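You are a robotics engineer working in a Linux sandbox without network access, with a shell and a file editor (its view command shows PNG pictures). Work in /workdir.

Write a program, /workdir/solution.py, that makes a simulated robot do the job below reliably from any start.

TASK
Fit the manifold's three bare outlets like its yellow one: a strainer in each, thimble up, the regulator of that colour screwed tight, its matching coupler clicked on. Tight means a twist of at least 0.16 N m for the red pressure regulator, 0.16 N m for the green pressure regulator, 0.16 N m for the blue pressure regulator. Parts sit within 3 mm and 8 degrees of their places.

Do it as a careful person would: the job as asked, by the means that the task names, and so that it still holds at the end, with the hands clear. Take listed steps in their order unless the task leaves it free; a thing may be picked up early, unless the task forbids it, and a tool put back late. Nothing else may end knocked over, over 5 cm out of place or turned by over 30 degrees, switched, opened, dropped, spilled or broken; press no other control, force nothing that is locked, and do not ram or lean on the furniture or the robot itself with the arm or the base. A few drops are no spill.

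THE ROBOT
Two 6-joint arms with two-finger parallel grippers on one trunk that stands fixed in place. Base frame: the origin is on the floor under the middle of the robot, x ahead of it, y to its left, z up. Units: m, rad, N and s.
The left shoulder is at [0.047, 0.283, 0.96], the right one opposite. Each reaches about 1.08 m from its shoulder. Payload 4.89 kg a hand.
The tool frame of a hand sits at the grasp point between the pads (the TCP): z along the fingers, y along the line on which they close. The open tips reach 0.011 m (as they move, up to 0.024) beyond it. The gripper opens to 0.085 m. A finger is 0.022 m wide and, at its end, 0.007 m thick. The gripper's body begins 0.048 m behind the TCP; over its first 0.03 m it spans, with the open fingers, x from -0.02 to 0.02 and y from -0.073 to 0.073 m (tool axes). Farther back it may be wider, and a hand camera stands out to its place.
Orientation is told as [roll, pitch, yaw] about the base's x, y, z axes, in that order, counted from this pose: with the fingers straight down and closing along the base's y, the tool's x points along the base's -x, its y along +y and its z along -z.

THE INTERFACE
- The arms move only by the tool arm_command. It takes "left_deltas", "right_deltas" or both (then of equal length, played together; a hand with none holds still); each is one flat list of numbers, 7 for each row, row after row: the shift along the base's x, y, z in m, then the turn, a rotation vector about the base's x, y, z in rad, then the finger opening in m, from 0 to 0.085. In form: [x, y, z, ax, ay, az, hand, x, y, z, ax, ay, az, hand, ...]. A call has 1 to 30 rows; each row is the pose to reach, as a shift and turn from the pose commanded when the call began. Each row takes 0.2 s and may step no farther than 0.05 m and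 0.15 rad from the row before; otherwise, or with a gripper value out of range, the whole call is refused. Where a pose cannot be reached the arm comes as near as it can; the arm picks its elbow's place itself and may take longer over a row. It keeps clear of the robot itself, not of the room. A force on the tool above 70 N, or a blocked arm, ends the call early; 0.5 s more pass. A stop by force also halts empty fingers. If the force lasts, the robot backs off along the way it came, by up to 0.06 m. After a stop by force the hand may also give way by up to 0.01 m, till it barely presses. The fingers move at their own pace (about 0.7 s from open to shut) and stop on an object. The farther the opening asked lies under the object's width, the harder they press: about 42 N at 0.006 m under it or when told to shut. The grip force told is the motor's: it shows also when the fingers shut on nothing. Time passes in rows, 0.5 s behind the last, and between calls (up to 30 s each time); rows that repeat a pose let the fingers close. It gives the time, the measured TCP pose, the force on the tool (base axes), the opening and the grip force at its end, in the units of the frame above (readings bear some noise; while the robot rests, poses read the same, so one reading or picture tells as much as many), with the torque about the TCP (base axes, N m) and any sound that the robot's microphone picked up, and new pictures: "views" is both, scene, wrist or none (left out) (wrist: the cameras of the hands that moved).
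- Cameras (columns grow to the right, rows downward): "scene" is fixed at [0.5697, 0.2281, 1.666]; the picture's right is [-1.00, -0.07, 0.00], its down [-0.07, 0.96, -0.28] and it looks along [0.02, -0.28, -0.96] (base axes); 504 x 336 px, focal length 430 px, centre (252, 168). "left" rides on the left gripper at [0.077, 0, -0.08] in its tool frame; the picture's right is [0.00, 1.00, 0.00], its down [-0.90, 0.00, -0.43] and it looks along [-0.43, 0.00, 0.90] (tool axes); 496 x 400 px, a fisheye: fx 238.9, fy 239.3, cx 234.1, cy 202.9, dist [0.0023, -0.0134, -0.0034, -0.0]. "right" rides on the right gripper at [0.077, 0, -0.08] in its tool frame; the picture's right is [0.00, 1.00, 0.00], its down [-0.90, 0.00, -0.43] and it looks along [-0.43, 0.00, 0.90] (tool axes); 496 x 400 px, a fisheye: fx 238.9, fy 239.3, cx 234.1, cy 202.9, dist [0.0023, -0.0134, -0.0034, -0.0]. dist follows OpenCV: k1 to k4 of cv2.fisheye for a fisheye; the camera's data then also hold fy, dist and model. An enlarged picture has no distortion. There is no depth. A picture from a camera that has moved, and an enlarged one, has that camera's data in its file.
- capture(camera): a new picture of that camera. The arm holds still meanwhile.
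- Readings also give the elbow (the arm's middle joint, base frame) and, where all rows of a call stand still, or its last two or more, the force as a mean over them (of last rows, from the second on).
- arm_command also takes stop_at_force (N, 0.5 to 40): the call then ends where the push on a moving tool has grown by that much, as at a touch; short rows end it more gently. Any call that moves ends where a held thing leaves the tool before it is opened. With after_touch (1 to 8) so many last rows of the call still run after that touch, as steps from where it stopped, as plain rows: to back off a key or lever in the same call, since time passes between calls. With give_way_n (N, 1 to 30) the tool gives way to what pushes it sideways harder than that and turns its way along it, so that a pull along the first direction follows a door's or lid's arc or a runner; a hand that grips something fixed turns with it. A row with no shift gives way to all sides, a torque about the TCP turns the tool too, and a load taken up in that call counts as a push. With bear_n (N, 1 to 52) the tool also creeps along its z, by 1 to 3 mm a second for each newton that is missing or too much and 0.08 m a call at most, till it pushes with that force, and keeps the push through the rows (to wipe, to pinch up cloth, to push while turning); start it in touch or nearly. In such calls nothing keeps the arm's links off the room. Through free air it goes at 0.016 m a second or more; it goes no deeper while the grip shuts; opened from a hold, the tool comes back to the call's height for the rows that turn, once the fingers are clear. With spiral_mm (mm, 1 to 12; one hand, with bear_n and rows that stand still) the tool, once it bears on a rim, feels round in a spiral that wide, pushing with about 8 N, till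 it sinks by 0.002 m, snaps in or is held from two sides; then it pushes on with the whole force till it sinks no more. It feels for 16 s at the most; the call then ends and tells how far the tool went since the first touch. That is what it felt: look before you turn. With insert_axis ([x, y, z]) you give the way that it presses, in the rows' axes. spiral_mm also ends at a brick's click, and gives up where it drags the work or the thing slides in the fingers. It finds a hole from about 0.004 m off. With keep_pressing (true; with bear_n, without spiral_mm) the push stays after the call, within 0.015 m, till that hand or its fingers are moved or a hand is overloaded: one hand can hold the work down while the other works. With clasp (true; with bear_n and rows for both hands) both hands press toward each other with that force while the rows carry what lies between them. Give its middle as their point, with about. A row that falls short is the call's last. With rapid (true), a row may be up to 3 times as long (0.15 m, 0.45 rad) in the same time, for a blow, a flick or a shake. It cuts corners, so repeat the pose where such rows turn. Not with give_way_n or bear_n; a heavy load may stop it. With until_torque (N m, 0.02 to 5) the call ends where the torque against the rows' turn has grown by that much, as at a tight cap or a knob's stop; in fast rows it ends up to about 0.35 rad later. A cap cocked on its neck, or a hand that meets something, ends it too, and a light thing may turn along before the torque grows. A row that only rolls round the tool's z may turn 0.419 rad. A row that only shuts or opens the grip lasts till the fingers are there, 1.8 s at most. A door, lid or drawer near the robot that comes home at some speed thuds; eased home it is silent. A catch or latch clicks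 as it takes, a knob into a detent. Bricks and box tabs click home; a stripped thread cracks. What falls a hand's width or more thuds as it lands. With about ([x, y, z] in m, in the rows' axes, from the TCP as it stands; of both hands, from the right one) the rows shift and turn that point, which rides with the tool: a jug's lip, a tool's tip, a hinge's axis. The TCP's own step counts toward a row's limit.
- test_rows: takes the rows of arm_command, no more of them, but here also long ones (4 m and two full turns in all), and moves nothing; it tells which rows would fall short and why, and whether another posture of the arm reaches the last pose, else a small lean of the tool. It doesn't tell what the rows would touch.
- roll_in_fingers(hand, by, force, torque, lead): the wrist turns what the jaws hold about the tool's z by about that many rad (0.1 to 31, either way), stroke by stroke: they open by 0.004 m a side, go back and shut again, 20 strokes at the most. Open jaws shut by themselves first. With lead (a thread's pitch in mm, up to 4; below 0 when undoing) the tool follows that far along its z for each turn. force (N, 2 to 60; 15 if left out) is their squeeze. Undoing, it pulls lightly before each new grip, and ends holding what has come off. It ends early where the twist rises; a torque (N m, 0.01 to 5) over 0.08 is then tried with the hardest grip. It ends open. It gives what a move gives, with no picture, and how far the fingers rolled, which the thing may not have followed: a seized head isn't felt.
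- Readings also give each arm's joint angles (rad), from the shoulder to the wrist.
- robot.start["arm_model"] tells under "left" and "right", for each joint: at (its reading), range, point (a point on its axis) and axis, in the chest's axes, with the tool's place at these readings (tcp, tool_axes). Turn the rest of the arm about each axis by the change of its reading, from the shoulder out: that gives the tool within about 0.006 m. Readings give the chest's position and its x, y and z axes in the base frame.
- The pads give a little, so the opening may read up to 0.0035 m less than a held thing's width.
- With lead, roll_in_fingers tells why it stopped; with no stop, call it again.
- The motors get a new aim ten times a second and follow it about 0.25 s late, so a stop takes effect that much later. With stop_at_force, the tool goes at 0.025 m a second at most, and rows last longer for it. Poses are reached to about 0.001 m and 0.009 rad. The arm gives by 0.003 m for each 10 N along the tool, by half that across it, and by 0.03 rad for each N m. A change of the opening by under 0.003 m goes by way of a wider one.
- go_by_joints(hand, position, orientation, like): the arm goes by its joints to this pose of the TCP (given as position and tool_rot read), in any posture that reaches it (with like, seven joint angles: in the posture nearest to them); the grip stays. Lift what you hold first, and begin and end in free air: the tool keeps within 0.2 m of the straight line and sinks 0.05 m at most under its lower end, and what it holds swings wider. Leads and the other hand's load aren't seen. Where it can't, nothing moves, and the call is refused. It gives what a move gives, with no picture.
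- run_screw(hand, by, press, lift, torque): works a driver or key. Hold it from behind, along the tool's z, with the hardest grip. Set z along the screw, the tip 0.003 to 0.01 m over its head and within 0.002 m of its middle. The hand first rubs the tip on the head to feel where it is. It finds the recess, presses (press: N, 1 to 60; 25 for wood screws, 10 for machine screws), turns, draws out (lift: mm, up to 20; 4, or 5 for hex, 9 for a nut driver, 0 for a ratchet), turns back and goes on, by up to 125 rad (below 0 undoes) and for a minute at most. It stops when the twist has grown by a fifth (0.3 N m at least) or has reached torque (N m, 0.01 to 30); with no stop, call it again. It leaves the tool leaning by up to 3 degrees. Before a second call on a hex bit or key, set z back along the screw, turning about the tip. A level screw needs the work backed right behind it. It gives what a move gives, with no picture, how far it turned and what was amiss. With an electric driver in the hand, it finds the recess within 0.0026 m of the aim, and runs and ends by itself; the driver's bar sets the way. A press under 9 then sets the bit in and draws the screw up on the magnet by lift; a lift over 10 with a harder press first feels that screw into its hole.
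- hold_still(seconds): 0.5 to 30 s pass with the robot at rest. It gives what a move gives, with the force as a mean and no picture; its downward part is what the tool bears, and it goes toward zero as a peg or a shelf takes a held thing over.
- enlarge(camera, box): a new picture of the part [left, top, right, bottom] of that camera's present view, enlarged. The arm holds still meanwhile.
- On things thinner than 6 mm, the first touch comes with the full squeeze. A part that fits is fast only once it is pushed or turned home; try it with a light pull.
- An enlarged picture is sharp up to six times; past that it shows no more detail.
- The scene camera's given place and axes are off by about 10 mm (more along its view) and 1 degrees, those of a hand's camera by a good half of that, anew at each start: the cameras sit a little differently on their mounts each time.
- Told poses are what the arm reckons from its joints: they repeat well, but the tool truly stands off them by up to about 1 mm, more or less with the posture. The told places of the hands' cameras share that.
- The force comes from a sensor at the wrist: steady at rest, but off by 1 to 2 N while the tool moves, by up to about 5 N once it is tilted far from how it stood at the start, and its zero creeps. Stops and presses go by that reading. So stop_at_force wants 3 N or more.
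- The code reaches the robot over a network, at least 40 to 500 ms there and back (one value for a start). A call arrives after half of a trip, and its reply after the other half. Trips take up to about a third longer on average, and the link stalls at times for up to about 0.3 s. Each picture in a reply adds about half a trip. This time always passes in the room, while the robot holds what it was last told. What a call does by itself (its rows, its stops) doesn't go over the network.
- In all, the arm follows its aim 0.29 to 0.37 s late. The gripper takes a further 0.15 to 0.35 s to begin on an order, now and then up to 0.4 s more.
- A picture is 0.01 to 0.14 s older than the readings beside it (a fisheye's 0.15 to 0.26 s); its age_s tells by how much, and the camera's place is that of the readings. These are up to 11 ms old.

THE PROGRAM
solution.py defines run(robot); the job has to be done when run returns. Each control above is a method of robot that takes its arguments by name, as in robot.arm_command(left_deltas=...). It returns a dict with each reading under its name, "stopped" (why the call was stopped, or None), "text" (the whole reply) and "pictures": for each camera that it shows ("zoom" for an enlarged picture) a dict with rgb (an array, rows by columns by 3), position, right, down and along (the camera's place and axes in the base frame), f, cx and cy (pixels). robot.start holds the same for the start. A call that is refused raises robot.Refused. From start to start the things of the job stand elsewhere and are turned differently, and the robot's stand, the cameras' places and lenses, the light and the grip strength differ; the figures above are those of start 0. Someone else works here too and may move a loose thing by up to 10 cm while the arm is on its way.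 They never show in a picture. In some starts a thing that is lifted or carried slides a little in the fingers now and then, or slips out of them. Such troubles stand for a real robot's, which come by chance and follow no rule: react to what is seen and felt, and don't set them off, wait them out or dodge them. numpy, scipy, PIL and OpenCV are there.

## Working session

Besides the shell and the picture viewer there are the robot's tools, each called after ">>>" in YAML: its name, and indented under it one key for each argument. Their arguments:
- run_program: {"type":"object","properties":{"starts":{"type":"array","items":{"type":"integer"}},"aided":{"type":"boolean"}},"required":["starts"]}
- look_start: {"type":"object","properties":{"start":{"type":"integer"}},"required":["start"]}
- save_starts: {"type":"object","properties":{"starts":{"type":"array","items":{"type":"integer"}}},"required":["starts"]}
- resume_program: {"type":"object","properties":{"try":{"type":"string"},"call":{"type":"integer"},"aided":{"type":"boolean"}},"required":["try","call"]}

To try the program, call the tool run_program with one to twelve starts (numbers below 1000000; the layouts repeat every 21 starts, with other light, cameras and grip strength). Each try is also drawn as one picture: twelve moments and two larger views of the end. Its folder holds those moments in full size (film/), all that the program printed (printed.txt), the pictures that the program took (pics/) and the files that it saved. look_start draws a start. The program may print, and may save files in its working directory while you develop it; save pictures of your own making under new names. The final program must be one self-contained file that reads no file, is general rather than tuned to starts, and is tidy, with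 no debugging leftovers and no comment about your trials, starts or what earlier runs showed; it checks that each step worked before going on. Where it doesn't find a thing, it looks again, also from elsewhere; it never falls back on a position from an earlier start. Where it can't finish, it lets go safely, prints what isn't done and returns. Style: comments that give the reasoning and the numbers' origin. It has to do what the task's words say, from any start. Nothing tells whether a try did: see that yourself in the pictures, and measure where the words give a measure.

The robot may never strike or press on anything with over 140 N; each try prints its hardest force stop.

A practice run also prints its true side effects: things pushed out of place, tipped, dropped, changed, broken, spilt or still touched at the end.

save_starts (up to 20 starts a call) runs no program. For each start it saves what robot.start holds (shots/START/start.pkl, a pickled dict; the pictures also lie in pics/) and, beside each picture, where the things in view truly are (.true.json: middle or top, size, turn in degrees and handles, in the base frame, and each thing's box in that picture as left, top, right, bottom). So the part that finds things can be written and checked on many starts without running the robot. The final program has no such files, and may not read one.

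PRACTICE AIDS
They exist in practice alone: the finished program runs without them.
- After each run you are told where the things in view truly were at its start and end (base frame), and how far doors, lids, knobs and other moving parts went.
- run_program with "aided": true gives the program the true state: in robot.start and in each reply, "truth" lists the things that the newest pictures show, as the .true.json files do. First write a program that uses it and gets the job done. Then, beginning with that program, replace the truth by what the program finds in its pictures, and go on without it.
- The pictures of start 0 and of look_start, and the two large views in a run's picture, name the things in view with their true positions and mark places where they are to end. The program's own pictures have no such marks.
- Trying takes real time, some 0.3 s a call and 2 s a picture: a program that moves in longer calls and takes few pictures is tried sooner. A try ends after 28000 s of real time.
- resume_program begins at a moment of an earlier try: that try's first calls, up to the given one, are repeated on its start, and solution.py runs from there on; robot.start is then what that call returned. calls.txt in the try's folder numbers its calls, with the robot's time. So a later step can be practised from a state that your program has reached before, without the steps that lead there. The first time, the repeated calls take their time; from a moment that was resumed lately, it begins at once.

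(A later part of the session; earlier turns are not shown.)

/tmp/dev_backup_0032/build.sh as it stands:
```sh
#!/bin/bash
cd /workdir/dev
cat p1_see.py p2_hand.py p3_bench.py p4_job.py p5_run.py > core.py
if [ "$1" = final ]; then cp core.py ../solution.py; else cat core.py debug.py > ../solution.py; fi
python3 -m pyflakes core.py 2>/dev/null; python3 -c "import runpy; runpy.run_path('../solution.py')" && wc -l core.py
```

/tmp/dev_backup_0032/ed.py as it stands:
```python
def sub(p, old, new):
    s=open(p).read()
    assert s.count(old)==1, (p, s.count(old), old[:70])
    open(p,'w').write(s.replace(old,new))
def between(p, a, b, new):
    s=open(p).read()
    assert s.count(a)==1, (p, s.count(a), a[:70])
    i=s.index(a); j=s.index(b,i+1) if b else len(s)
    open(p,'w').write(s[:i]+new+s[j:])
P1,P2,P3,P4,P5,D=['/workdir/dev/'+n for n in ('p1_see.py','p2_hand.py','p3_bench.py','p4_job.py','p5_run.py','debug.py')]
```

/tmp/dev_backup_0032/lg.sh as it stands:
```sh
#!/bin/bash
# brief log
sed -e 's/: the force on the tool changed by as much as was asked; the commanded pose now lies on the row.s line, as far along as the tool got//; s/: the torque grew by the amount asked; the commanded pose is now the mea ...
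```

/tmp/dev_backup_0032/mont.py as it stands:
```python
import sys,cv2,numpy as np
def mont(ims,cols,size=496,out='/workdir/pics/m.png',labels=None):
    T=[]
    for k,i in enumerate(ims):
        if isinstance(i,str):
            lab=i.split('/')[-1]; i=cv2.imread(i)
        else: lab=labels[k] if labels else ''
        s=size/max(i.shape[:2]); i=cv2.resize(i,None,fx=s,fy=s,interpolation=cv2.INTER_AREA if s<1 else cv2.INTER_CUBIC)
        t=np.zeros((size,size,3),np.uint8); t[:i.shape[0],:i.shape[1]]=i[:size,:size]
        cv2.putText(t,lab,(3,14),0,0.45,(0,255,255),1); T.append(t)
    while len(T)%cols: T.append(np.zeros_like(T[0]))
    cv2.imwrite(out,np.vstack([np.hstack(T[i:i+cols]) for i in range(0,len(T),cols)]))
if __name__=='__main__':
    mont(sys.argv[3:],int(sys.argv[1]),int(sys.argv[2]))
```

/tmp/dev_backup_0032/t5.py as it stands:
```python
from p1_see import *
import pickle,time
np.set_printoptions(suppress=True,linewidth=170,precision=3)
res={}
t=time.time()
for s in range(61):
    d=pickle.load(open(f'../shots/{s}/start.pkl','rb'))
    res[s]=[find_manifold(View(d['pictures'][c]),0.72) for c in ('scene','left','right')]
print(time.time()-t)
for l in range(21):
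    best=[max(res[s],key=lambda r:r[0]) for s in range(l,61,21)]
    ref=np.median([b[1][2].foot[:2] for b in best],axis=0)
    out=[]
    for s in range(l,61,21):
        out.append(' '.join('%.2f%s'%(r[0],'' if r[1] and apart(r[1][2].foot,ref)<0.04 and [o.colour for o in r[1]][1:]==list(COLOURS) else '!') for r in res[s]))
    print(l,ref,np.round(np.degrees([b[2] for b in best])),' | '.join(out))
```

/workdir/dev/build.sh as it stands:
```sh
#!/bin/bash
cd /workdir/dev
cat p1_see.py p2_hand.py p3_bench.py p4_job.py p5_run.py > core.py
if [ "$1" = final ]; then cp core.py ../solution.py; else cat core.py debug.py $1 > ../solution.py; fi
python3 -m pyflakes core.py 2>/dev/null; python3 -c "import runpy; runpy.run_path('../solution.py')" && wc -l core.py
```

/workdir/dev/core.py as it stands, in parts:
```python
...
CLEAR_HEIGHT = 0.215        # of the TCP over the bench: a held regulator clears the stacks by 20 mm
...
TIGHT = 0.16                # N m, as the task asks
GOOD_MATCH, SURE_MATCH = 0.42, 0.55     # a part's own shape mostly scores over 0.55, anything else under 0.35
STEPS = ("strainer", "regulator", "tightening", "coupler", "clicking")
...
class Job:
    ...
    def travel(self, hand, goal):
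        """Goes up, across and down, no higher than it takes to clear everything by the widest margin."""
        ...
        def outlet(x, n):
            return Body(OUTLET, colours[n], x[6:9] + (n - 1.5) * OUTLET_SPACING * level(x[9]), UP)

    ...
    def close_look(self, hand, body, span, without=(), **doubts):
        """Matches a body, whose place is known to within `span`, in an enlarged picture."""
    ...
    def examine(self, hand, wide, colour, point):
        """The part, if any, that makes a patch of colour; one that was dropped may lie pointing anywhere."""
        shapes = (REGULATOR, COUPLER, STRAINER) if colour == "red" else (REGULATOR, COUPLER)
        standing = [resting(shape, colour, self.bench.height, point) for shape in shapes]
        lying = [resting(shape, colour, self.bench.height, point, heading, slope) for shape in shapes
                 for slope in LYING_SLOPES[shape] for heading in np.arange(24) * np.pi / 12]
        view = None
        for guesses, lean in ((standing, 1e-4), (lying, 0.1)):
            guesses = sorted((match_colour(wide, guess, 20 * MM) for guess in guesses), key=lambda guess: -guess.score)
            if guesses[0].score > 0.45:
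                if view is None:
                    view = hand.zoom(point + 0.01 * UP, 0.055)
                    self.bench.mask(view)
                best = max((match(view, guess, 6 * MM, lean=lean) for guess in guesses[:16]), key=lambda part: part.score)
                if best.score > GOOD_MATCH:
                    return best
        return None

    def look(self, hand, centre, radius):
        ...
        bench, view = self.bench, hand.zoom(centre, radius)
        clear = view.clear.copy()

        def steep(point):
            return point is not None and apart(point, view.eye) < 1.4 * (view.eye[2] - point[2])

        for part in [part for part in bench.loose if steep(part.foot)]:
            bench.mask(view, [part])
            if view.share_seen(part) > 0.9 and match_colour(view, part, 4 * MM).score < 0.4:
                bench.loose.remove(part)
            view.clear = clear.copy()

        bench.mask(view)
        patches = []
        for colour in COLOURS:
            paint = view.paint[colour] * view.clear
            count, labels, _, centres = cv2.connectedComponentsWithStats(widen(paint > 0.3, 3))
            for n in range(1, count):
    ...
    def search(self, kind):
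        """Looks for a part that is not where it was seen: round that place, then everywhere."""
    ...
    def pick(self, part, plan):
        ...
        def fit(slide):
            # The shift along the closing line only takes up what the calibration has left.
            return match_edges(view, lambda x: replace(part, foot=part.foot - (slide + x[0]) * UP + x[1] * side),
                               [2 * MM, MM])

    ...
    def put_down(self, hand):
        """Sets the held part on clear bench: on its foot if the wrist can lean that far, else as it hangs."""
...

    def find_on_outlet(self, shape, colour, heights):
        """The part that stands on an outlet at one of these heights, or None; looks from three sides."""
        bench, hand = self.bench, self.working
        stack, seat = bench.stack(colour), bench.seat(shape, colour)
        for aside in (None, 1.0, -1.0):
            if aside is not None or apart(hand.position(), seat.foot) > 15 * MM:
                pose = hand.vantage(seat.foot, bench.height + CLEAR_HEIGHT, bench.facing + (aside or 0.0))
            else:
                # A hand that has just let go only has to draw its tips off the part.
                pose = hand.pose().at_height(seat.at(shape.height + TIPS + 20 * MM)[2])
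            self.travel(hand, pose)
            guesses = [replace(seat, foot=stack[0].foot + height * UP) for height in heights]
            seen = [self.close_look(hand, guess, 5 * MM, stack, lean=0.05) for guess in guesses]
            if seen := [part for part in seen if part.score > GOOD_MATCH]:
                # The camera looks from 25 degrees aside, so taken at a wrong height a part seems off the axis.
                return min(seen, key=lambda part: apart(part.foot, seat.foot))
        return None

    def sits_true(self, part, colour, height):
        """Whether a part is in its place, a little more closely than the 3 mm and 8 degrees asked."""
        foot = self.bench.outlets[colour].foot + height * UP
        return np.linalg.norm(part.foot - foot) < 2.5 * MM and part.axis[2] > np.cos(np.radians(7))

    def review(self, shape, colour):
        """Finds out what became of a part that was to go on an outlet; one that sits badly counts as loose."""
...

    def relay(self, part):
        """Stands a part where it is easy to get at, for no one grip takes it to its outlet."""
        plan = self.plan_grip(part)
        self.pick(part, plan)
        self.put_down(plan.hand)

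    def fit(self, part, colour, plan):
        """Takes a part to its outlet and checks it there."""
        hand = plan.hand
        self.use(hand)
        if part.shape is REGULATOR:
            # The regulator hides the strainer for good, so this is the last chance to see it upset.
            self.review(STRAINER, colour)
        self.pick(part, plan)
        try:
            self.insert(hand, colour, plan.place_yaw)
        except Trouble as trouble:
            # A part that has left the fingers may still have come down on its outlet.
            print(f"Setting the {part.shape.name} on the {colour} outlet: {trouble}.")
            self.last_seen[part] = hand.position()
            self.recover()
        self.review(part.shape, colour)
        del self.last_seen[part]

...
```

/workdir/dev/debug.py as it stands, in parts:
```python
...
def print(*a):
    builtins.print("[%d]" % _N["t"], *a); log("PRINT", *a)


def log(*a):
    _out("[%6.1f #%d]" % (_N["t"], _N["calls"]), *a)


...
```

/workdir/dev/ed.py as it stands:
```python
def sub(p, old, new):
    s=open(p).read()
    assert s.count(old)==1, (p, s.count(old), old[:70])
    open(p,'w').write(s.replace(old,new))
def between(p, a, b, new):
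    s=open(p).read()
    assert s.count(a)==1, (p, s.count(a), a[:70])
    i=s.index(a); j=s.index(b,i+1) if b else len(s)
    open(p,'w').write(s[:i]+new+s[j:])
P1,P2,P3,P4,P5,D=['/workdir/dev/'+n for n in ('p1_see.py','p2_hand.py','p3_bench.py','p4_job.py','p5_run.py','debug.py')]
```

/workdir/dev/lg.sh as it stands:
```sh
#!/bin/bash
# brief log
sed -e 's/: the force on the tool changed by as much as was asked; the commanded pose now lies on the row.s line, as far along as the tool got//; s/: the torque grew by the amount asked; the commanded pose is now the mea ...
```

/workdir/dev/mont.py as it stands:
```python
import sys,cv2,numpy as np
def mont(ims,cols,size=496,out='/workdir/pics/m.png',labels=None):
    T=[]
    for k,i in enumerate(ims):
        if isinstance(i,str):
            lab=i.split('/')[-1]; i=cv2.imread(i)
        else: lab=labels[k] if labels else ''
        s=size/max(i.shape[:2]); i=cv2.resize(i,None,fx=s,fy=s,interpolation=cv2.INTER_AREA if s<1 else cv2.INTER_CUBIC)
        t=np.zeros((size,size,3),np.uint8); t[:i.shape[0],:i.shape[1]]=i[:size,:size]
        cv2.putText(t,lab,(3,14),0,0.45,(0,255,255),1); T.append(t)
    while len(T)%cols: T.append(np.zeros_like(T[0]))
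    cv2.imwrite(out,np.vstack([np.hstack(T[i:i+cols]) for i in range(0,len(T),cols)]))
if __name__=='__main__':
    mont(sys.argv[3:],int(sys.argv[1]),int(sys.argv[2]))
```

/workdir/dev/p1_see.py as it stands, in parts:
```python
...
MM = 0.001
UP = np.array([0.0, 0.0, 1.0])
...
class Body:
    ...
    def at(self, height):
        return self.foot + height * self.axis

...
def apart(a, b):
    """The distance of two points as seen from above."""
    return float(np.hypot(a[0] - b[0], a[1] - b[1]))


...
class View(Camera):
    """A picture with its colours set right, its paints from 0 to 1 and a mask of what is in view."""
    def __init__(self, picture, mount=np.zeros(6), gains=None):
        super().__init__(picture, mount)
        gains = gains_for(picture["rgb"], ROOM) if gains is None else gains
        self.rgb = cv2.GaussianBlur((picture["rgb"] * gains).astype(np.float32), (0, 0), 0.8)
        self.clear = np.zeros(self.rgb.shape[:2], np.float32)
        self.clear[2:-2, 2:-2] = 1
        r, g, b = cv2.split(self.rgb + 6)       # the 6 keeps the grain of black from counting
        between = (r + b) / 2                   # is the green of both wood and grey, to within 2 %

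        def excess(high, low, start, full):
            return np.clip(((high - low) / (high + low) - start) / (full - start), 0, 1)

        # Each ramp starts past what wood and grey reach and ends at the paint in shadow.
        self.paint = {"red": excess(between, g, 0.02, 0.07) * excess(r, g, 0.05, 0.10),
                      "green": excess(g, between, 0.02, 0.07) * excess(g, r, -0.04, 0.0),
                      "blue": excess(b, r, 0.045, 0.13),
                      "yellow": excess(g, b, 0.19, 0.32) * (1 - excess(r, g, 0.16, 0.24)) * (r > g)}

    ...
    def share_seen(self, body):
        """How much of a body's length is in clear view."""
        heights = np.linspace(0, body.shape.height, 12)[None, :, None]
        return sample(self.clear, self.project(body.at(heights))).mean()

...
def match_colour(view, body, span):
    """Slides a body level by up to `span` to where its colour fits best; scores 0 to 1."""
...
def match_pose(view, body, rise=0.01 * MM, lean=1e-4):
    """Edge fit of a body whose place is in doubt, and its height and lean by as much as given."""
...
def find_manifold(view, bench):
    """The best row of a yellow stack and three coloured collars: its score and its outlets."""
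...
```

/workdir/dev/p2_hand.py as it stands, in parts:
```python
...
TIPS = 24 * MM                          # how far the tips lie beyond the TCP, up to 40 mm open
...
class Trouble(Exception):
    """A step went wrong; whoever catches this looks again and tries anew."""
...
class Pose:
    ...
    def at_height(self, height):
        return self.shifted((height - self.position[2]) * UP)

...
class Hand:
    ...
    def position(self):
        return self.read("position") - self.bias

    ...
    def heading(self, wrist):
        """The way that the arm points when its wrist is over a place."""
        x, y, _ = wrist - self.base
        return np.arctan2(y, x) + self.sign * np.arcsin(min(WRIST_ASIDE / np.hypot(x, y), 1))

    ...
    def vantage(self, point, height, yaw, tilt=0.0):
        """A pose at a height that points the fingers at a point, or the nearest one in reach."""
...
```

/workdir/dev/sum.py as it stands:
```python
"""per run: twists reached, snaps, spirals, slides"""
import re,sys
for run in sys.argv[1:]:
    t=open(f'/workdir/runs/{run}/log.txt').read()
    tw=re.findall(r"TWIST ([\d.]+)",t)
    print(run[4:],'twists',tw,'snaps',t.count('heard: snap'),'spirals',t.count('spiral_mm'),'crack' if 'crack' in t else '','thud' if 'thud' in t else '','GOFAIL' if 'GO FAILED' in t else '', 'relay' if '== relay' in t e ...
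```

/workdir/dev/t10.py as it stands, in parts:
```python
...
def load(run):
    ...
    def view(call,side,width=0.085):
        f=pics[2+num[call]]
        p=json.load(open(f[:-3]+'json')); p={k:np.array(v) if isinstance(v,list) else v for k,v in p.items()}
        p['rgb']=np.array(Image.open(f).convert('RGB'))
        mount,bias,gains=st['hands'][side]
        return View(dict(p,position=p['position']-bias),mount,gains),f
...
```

View /workdir/pics/m.png

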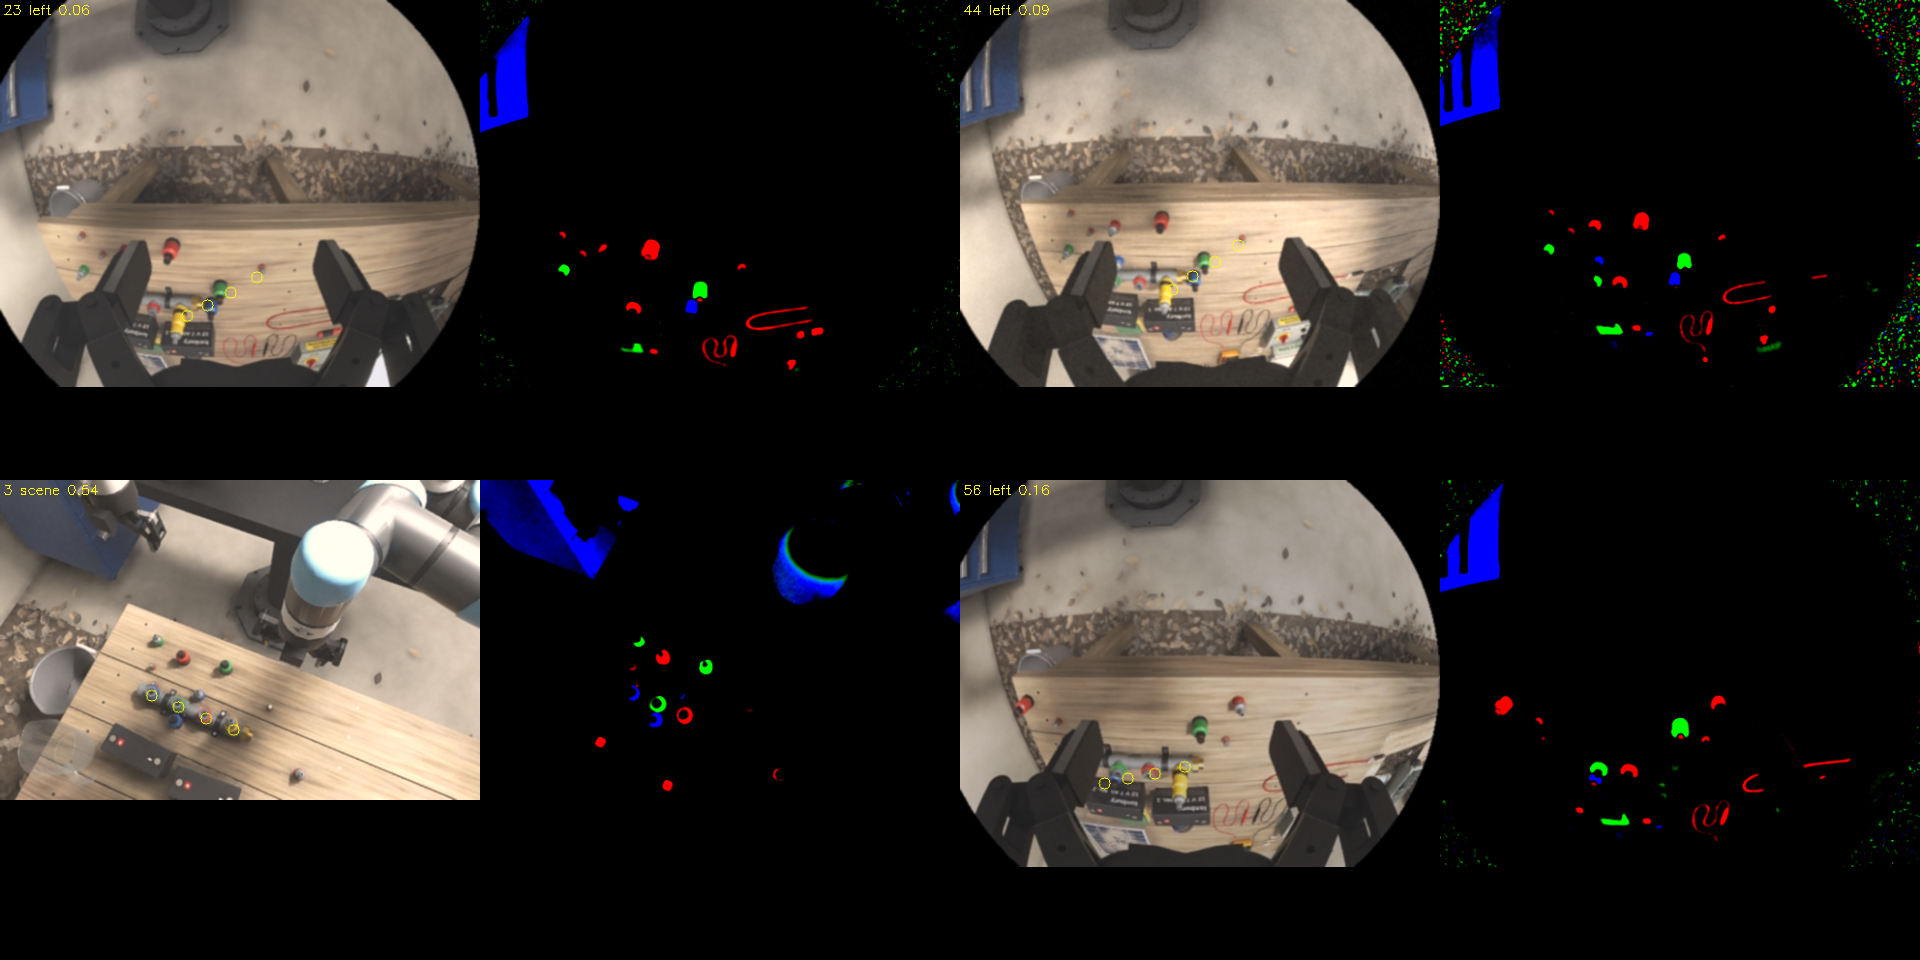

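```bash
cd /workdir/dev; python3 - <<'EOF'
from ed import *
sub(P1,"r, g, b = cv2.split(self.rgb + 6)       # the 6 keeps","r, g, b = cv2.split(self.rgb + 10)      # the 10 keeps")
sub(P4,'''        for guesses, lean in ((standing, 1e-4), (lying, 0.1)):''','''        # A lying part is tried in so many ways that a bend in a red lead can score 0.45.
        for guesses, lean, needed in ((standing, 1e-4, GOOD_MATCH), (lying, 0.1, SURE_MATCH)):''')
sub(P4,'''                if best.score > GOOD_MATCH:
                    return best''','''                if best.score > needed:
                    return best''')
sub(P4,'''GOOD_MATCH, SURE_MATCH = 0.42, 0.55 ''','''GOOD_MATCH, SURE_MATCH = 0.42, 0.52 ''')
sub(P4,'''            if view.share_seen(part) > 0.9 and match_colour(view, part, 4 * MM).score < 0.4:
''','''            # Shadow can take a part's colour away, but not its edges; wood grain fits under half of them.
            if (view.share_seen(part) > 0.9 and match_colour(view, part, 4 * MM).score < 0.4
                    and match_pose(view, part).score < 0.55):
''')
EOF
grep -n SURE_MATCH p*.py; ./build.sh; python3 t5.py | head -1
cat > t13.py <<'EOF'
from t10 import *
for r in sorted(glob.glob('/workdir/runs/02[567]_*')):
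    run=os.path.basename(r); st,num,gv=load(run)
    L=[l for l in open(r+'/log.txt') if 'manifold' in l]; n=int(re.search(r'#(\d+)',L[-1])[1])
    f=sorted(glob.glob(f'{r}/pics/*.png'))[2+num[n]]
    p=json.load(open(f[:-3]+'json')); p={k:np.array(v) if isinstance(v,list) else v for k,v in p.items()}; p['rgb']=np.array(Image.open(f).convert('RGB'))
    s,o=find_manifold(View(p),0.72)
    print(run,L[-1].split('manifold')[1][:5],'%.2f'%s,'%.0f'%(1000*apart(np.mean([x.foot for x in o],axis=0),st['middle'])),''.join(x.colour[0] for x in o),end=' | ')
EOF
python3 t13.py; OMP_NUM_THREADS=1 python3 t10.py | head -4
```

```text
p4_job.py:8:GOOD_MATCH, SURE_MATCH = 0.42, 0.52     # a part's own shape mostly scores over 0.55, anything else under 0.35
p4_job.py:170:        for guesses, lean, needed in ((standing, 1e-4, GOOD_MATCH), (lying, 0.1, SURE_MATCH)):
1582 core.py
found in 57 good 129 [0.   0.17 0.6  0.75] bad top [0.01 0.02 0.03 0.06 0.08 0.5 ]
025_start14  0.93 0.92 5 yrgb | 025_start15  0.85 0.85 3 yrgb | 025_start19  0.64 0.84 5 yrgb | 025_start20  0.82 0.83 2 yrgb | 025_start21  0.51 0.84 4 yrgb | 025_start23  0.90 0.88 8 yrgb | 025_start27  0.83 0.83 7 yrgb | 025_start29  0.45 0.76 6 yrgb | 025_start37  0.86 0.84 4 yrgb | 025_start38  0.48 0.83 4 yrgb | 026_start22  0.63 0.79 11 yrgb | 026_start23  0.90 0.88 11 yrgb | 026_start24  0.82 0.83 7 yrgb | 026_start25  0.82 0.84 5 yrgb | 026_start26  0.70 0.81 5 yrgb | 026_start28  0.58 0.84 7 yrgb | 026_start30  0.70 0.82 5 yrgb | 026_start31  0.88 0.87 3 yrgb | 026_start32  0.75 0.82 4 yrgb | 026_start33  0.59 0.78 11 yrgb | 026_start34  0.77 0.78 2 yrgb | 026_start35  0.79 0.88 6 yrgb | 027_start36  0.90 0.89 3 yrgb | 027_start39  0.86 0.86 4 yrgb | 027_start40  0.82 0.84 9 yrgb | 027_start41  0.85 0.86 4 yrgb | 027_start42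  0.84 0.83 6 yrgb | 027_start43  0.66 0.80 4 yrgb | 027_start44  0.93 0.92 4 yrgb | 027_start45  0.84 0.88 1 yrgb | 027_start46  0.87 0.86 5 yrgb | 027_start47  0.62 0.80 10 yrgb | 027_start48  0.88 0.87 6 yrgb | 027_start49  0.86 0.86 3 yrgb | True 1337 [[0.   0.   0.   0.9  0.95 0.96 0.97]
 [0.02 0.06 0.16 0.75 0.85 0.9  1.  ]]
False 304 [[0.   0.   0.   0.   0.   0.01 0.08]
 [0.   0.01 0.02 0.12 0.27 0.32 0.47]]
```

```bash
cd /workdir; dev/lg.sh 027_start44 | cut -c1-260 | grep -n -B14 -A22 "does not sit true" | head -70; python3 dev/sum.py $(ls runs | grep ^027_) | cut -c1-250
```

```text
101-[ 179.3 #125]    strokes right 0.3 1.31 -0.52
102-[ 189.7 #128]    close pic 128 green regulator [925.1 -46.4 781.3] ax s0.79 c0.95 d[-0.  -0.5 -0.3]
103-[ 193.7 #129]     {'saf': 6} -> None [0.9182, -0.0492, 0.8259] F [-0.71, -0.29, 0.6] T [0.03, -0.11, -0.01] w 0.0416
104-[ 330.0 #172]     {'rapid': False, 'until_torque': 0.1} -> stopped in row 4 [0.9173, -0.0552, 0.8185] F [-0.6, -1.7, 0.1] T [0.13, -0.05, -0.04] w 0.0313
105-0.05 0.02 0.04 0.08 0.04 [ 342.4 #180] TWIST 0.04
106-[ 361.8 #187]     {'rapid': False, 'until_torque': 0.1} -> stopped in row 6 [0.9191, -0.0512, 0.8193] F [-1.5, -2.8, 0.6] T [0.22, -0.09, -0.03] w 0.0321
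107-0.02 0.03 0.04 0.03 0.03 [ 373.5 #195] TWIST 0.06
108-[ 381.7 #198]     {'rapid': False, 'until_torque': 0.1} -> stopped in row 16 [0.9183, -0.0419, 0.8204] F [-3.08, -0.28, 5.05] T [-0.14, -0.04, -0.14] w 0.0316
109-0.17 0.18 0.23 0.23 0.24 0.22 0.25 0.31 0.29 0.31 0.27 0.27 0.59 [ 405.6 #215] TWIST 0.62
110-[ 407.9 #217]    close pic 217 green regulator [924.7 -46.3 776.7] ax s0.79 c0.95 d[-0.6 -0.1  0. ]
111-[ 407.9 #218]    close pic 218 green regulator [922.5 -45.5 781.7] ax[-0.03  0.02  1.  ] s0.50 c0.93 d[-2.8  0.7  0. ]
112-[ 407.9 #218] === FIT red regulator [746.8  94.5 719.9] ax s0.75 -> red right cost 2.1 h18 tilt 0.30 aside 0 yaws 0.00 0.26
113-[ 407.9 #218] == review ['strainer', 'red']
114-[ 411.8 #220]    close pic 220 red strainer [928.2  25.2 781.8] ax[0.05 0.13 0.99] s0.48 c0.77 d[ 3.  -0.5  0. ]
115:[ 411.8 #220] TROUBLE in review the strainer does not sit true
116:[ 411.8 #220] TROUBLE in fit the strainer does not sit true
117:[ 411.8 #220] PRINT The regulator for the red outlet: the strainer does not sit true.
118-[ 411.8 #220] == recover
119-[ 413.7 #221] == relay ['blue regulator [938.7 174.  719.9] ax s0.73']
120-[ 413.7 #221] == pick ['blue regulator [938.7 174.  719.9] ax s0.73', 'left cost 2.9 h18 tilt 0.20 aside 0 yaws -1.44 -1.44']
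121-[ 423.8 #224] look left gc(853,-184); rc(769,-26); bc(886,-35); br(939,174); rr(747,94); rs(928,25)
122-[ 423.8 #225]    close pic 225 blue regulator [938.6 174.3 719.9] ax s0.79 c0.93 d[-0.1  0.3 -0. ]
123-[ 429.1 #227]     {'saf': 6} -> None [0.938, 0.1785, 0.7644] F [-1.09, -0.11, 0.0] T [0.0, -0.17, 0.05] w 0.0421
124-[ 430.8 #228]    held [ 4.1678 -0.     43.7497] [-0.1977  0.     -0.9803] w 0.0321 40.4
125-[ 430.8 #228] == put_down ['left']
126-[ 430.8 #228]    free spot tilt 0.20 (array([ 0.7753, -0.1104,  0.7199]), 0.00)
127-[ 438.7 #230]     {'saf': 4} -> stopped in row 7 [0.771, -0.1108, 0.7644] F [-0.6, -0.2, -0.1] T [0.01, -0.13, 0.02] w 0.0321
128-[ 438.7 #230]    let go at blue regulator [ 775.7 -110.1  719.8] ax s0.73 F [-0.6 -0.2 -0.1]
129-[ 442.7 #235]    exam pic 235 blue regulator [ 775.1 -110.7  719.9] ax s0.74 c0.92 d[-0.9 -0.  -0. ] | blue coupler [ 783.8 -111.7  719.9] ax s0.18 c0.74 d[-1.4  0.8 -0. ]
130-[ 442.7 #235] look left gc(853,-184); rc(769,-26); bc(886,-35); rr(747,94); rs(928,25); br(775,-111)
131-[ 442.7 #237]    exam pic 237 blue coupler [857.4  26.5 719.9] ax s0.75 c0.82 d[ 1.  -3.9  0. ] | blue regulator [853.7  22.8 719.9] ax s0.16 c0.58 d[7.1 0.5 0. ]
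132-[ 442.7 #237] look left gc(853,-184); rc(769,-26); rr(747,94); rs(928,25); br(775,-111); bc(857,27)
133-[ 442.7 #237] === FIT blue regulator [ 775.1 -110.7  719.9] ax s0.74 -> blue right cost 1.3 h18 tilt 0.10 aside 0 yaws 0.00 0.39
134-[ 449.0 #238] == review ['strainer', 'blue']
135-[ 453.3 #240]    close pic 240 red strainer [ 924.3 -118.6  781.8] ax[ 0.03 -0.    1.  ] s0.66 c0.81 d[-1.  -0.4  0. ]
136-[ 453.3 #240] == pick ['blue regulator [ 775.1 -110.7  719.9] ax s0.74', 'right cost 1.3 h18 tilt 0.10 aside 0 yaws 0.00 0.39']
137-[ 455.9 #242] look right gc(853,-184); rc(769,-26); rr(747,94); rs(928,25); br(775,-111); bc(857,27)
138-[ 455.9 #243]    close pic 243 blue regulator [ 775.2 -110.3  719.9] ax s0.75 c0.91 d[0.1 0.4 0. ]
139-[ 461.3 #245]     {'saf': 6} -> None [0.7727, -0.1096, 0.7624] F [-0.81, 0.3, 0.22] T [-0.04, -0.12, 0.03] w 0.0424
start36 twists ['0.05', '0.39', '0.35', '0.07', '0.52'] snaps 3 spirals 0   GOFAIL 
start39 twists ['0.53', '0.45', '0.56'] snaps 3 spirals 0    
start40 twists ['0.49', '0.39', '0.62'] snaps 3 spirals 1    
start41 twists ['0.46', '0.41'] snaps 2 spirals 0    relay
start42 twists ['0.38', '0.39', '0.36'] snaps 3 spirals 0    
start43 twists ['0.36', '0.55', '0.67'] snaps 3 spirals 1    
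start44 twists ['0.04', '0.06', '0.62', '0.02', '0.45', '0.06', '0.36'] snaps 3 spirals 1    relay
start45 twists ['0.49', '0.54', '0.31'] snaps 3 spirals 0    
start46 twists ['0.40', '0.36', '0.73'] snaps 3 spirals 0    
start47 twists ['0.44', '0.31', '0.65'] snaps 3 spirals 1    
start48 twists ['0.50', '0.50', '0.47'] snaps 3 spirals 0    
start49 twists ['0.41', '0.38', '0.42'] snaps 3 spirals 0    
```

```bash
cd /workdir; dev/lg.sh 027_start44 | cut -c1-230 | grep -n -A22 "FIT red strainer \[928\|pick \['red strainer \[928" | head -50;  dev/lg.sh 027_start44 | cut -c1-230 | grep -n -B10 -A3 "review \['strainer', 'red'\]" | head -30; grep -A12 "GO FAILED" runs/027_start36/log.txt | cut -c1-400; cd runs/027_start44; python3 ../../dev/mont.py 2 600 v0220_*.jpg $(grep -n "" calls.txt >/dev/null; ls v00[789]*_*.jpg | tail -3)
```

```text
160:[ 655.6 #328] === FIT red strainer [928.2  25.2 781.8] ax[0.05 0.13 0.99] s0.48 -> red left cost 9.2 h8 tilt 0.30 aside 0 yaws 0.00 0.13
161:[ 660.7 #329] == pick ['red strainer [928.2  25.2 781.8] ax[0.05 0.13 0.99] s0.48', 'left cost 9.2 h8 tilt 0.30 aside 0 yaws 0.00 0.13']
162-[ 665.7 #331] look left gc(853,-184); rc(769,-26); rr(747,94); rs(928,25); bc(857,27)
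163-[ 665.7 #332]    close pic 332 red strainer [928.2  25.2 781.8] ax[0.05 0.13 0.99] s0.00 c0.15 d[0. 0. 0.]
164-[ 669.9 #334]     {'saf': 6} -> None [0.9211, 0.0264, 0.8166] F [-1.62, -0.74, -1.38] T [0.08, -0.25, 0.04] w 0.024
165-[ 671.8 #335]    held [ 3.1522 -0.     34.6593] [-0.3443  0.     -0.9389] w 0.0132 40.7
166-[ 671.8 #335] == insert ['left', 'red', 0.13]
167-[ 673.8 #336] == check_load ['left']
168-[ 673.8 #337]    held [ 3.9634  0.     36.8886] [-0.3443  0.     -0.9389] w 0.0132
169-[ 673.8 #338]    close pic 338 red outlet [925.   25.8 786.9] ax s0.90 c0.97 d[-0.2  0.   0. ]
170-[ 675.8 #339]    settled [ 0.3694 -0.0296  0.3878 -2.7084  6.2232  2.3408]
171-[ 677.4 #340]     {'saf': 6} -> stopped in row 5 [0.9156, 0.0245, 0.8221] F [-1.8, -0.7, -1.2] T [0.11, -0.27, 0.03] w 0.0132
172-[ 678.5 #341]     {'saf': 6} -> stopped in row 3 [0.9159, 0.0245, 0.8219] F [-1.7, -1.1, -0.5] T [0.16, -0.29, 0.05] w 0.0132
173-[ 687.5 #342]     {'bear_n': 8, 'spiral_mm': 4, 'insert_axis': [0, 0, -1]} -> stopped in row 3: it sank and bears again, or is held from two sides; the commanded pose is now the measured one [0.9196, 0.0255, 0.8159] F [-2.02, -1.0
174-[ 687.5 #342]    let go at red strainer [929.   27.  779.1] ax s0.68 F [-2.02 -1.02  5.71]
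175-[ 689.2 #343] == review ['strainer', 'red']
176-[ 691.4 #345]    close pic 345 red strainer [925.   26.8 781.8] ax[0.03 0.01 1.  ] s0.54 c0.66 d[-0.2  1.   0. ]
177-[ 691.4 #345] === FIT red regulator [746.8  94.5 719.9] ax s0.75 -> red left cost 2.1 h18 tilt 0.30 aside 0 yaws 0.00 -1.18
178-[ 691.4 #345] == review ['strainer', 'red']
179-[ 694.4 #347]    close pic 347 red strainer [924.9  26.7 781.8] ax[0.03 0.01 1.  ] s0.54 c0.66 d[-0.3  0.9  0. ]
180-[ 694.4 #347] == pick ['red regulator [746.8  94.5 719.9] ax s0.75', 'left cost 2.1 h18 tilt 0.30 aside 0 yaws 0.00 -1.18']
181-[ 697.8 #349] look left gc(853,-184); rc(769,-26); rr(747,94); bc(857,27)
182-[ 697.8 #350]    close pic 350 red regulator [746.4  95.2 719.9] ax s0.81 c0.95 d[-0.4  0.7 -0. ]
183-[ 703.0 #352]     {'saf': 6} -> None [0.7395, 0.0951, 0.7649] F [-1.37, -0.71, -1.1] T [0.13, -0.23, 0.03] w 0.0421
70-[ 124.5 #92]    close pic 92 red strainer [812.6 296.7 719.9] ax s0.85 c0.92 d[0.  0.6 0. ]
71-[ 128.7 #94]     {'saf': 6} -> None [0.8052, 0.2963, 0.7547] F [-1.24, -0.67, -0.63] T [0.06, -0.18, 0.01] w 0.024
72-[ 130.4 #95]    held [ 3.1309  0.     34.5654] [-0.3003  0.     -0.9538] w 0.0132 40.6
73-[ 130.4 #95] == insert ['left', 'red', 0.13]
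74-[ 134.9 #96] == check_load ['left']
75-[ 134.9 #97]    held [ 3.1309  0.     34.5654] [-0.3003  0.     -0.9538] w 0.0132
76-[ 134.9 #98]    close pic 98 red outlet [925.1  26.1 787. ] ax s0.92 c0.98 d[-0.   0.3  0.2]
77-[ 143.7 #103]    settled [-0.8215 -0.4458  0.0002 -0.8113 -1.1221 -4.2643]
78-[ 145.3 #104]     {'saf': 6} -> stopped in row 5 [0.9183, 0.0249, 0.8168] F [-1.4, -0.7, -0.4] T [0.09, -0.22, 0.01] w 0.0132
79-[ 145.3 #104]    let go at red strainer [925.6  26.3 782. ] ax s0.75 F [-1.4 -0.7 -0.4]
80:[ 147.0 #105] == review ['strainer', 'red']
81-[ 149.1 #107]    close pic 107 red strainer [925.1  26.  781.8] ax[0.03 0.01 1.  ] s0.56 c0.66 d[-0.1  0.2  0. ]
82-[ 149.1 #107] === FIT green regulator [871.7 197.9 719.9] ax s0.81 -> green left cost 2.0 h18 tilt 0.40 aside 0 yaws 0.00 0.00
83-[ 149.1 #107] == review ['strainer', 'green']
--
103-[ 193.7 #129]     {'saf': 6} -> None [0.9182, -0.0492, 0.8259] F [-0.71, -0.29, 0.6] T [0.03, -0.11, -0.01] w 0.0416
104-[ 330.0 #172]     {'rapid': False, 'until_torque': 0.1} -> stopped in row 4 [0.9173, -0.0552, 0.8185] F [-0.6, -1.7, 0.1] T [0.13, -0.05, -0.04] w 0.0313
105-0.05 0.02 0.04 0.08 0.04 [ 342.4 #180] TWIST 0.04
106-[ 361.8 #187]     {'rapid': False, 'until_torque': 0.1} -> stopped in row 6 [0.9191, -0.0512, 0.8193] F [-1.5, -2.8, 0.6] T [0.22, -0.09, -0.03] w 0.0321
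107-0.02 0.03 0.04 0.03 0.03 [ 373.5 #195] TWIST 0.06
108-[ 381.7 #198]     {'rapid': False, 'until_torque': 0.1} -> stopped in row 16 [0.9183, -0.0419, 0.8204] F [-3.08, -0.28, 5.05] T [-0.14, -0.04, -0.14] w 0.0316
109-0.17 0.18 0.23 0.23 0.24 0.22 0.25 0.31 0.29 0.31 0.27 0.27 0.59 [ 405.6 #215] TWIST 0.62
110-[ 407.9 #217]    close pic 217 green regulator [924.7 -46.3 776.7] ax s0.79 c0.95 d[-0.6 -0.1  0. ]
111-[ 407.9 #218]    close pic 218 green regulator [922.5 -45.5 781.7] ax[-0.03  0.02  1.  ] s0.50 c0.93 d[-2.8  0.7  0. ]
112-[ 407.9 #218] === FIT red regulator [746.8  94.5 719.9] ax s0.75 -> red right cost 2.1 h18 tilt 0.30 aside 0 yaws 0.00 0.26
113:[ 407.9 #218] == review ['strainer', 'red']
114-[ 411.8 #220]    close pic 220 red strainer [928.2  25.2 781.8] ax[0.05 0.13 0.99] s0.48 c0.77 d[ 3.  -0.5  0. ]
115-[ 411.8 #220] TROUBLE in review the strainer does not sit true
116-[ 411.8 #220] TROUBLE in fit the strainer does not sit true
--
[ 865.1 #397] GO FAILED from Pose(position=array([0.8518, 0.1591, 0.7523]), yaw=np.float64(-0.262), tilt=np.float64(0.20099999999999998)) goals (Pose(position=array([0.8518, 0.1591, 0.9225]), yaw=np.float64(-0.262), tilt=np.float64(0.20099999999999998)), Pose(position=array([ 0.8708, -0.0246,  0.9225]), yaw=np.float64(-0.000741562373100143), tilt=np.float64(0.20099882027631918)), Pose(position=arr
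left_position: [0.8566, 0.117, 0.9221]
left_tool_rot: [-0.004, -0.197, -0.206]
left_force: [-0.6, 0.9, 0.3]
left_wrist_torque: [-0.06, -0.01, -0.02]
left_width: 0.0
left_finger_force: 16.4
left_joint angles: [0.204, 0.845, 0.0, 0.99, 2.032, 1.567, -0.002]
left_elbow: [0.37, 0.348, 1.2421]
right_position: [0.4491, -0.4498, 1.1011]
right_tool_rot: [0.003, -0.005, -0.005]
right_force: [-1.0, 0.2, 1.3]
right_wrist_torque: [-0.03, -0.13, 0.01]
```

View /workdir/pics/m.png

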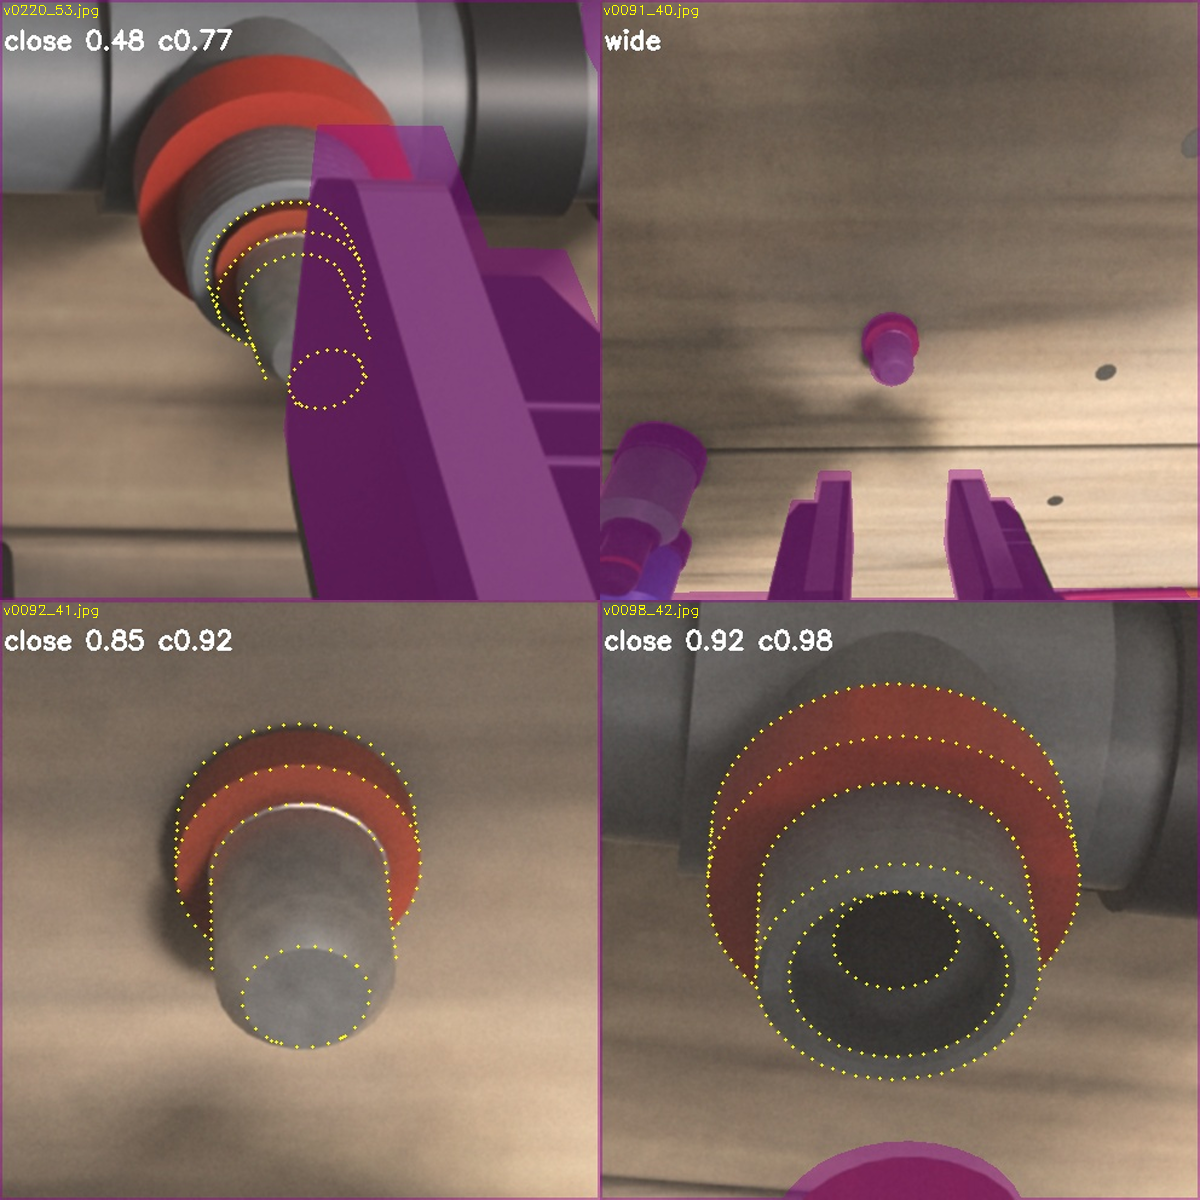

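```bash
cd /workdir/dev; python3 - <<'EOF'
from ed import *
between(P4,'    def find_on_outlet(self','    def sits_true(self','''    def find_on_outlet(self, shape, colour, heights):
        """The part on an outlet at one of these heights, or None; looks from three sides if it seems amiss."""
        bench, hand = self.bench, self.working
        stack, seat = bench.stack(colour), bench.seat(shape, colour)
        best = None
        for aside in (0.0, 1.0, -1.0):
            if aside or apart(hand.position(), seat.foot) > 15 * MM:
                # Seen along the arm, an outlet beyond its reach still shows between the fingers.
                pose = hand.vantage(seat.foot, bench.height + CLEAR_HEIGHT, hand.heading(seat.foot) + aside)
            else:
                # A hand that has just let go only has to draw its tips off the part.
                pose = hand.pose().at_height(seat.at(shape.height + TIPS + 20 * MM)[2])
            self.travel(hand, pose)
            guesses = [replace(seat, foot=stack[0].foot + height * UP) for height in heights]
            fits = [self.close_look(hand, guess, 5 * MM, stack, lean=0.05) for guess in guesses]
            # The camera looks from 25 degrees aside, so taken at a wrong height a part seems off the axis.
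            seen = min(fits, key=lambda part: (part.score <= GOOD_MATCH, apart(part.foot, seat.foot)))
            if seen.score > (best.score if best else GOOD_MATCH):
                best = seen
                if any(self.sits_true(best, colour, height) for height in heights):
                    break
        return best

''')
between(P4,'    def relay(self, part):','    def fit(self','''    def relay(self, part):
        """Stands a part where it is easy to get at, for no one grip takes it to its outlet."""
        plan = self.plan(part, part)
        if plan.hand is None:
            # It may have been mistaken for something else, so it has to be found anew.
            self.bench.loose.remove(part)
            raise Trouble("there is no room to get at it")
        self.pick(part, plan)
        self.put_down(plan.hand)

''')
EOF
grep -n plan_grip p*.py; ./build.sh
```

```text
p4_job.py:298:    def plan_grip(self, part, under=(), grips=None):
p4_job.py:427:        plan = self.plan_grip(strainer, self.bench.stack(colour), grips)
p4_job.py:524:        plan = self.plan_grip(coupler, stack, [Grip(0.0, COUPLER.height, 5 * tilt, tilt) for tilt in REACHING_TILTS])
1591 core.py
```

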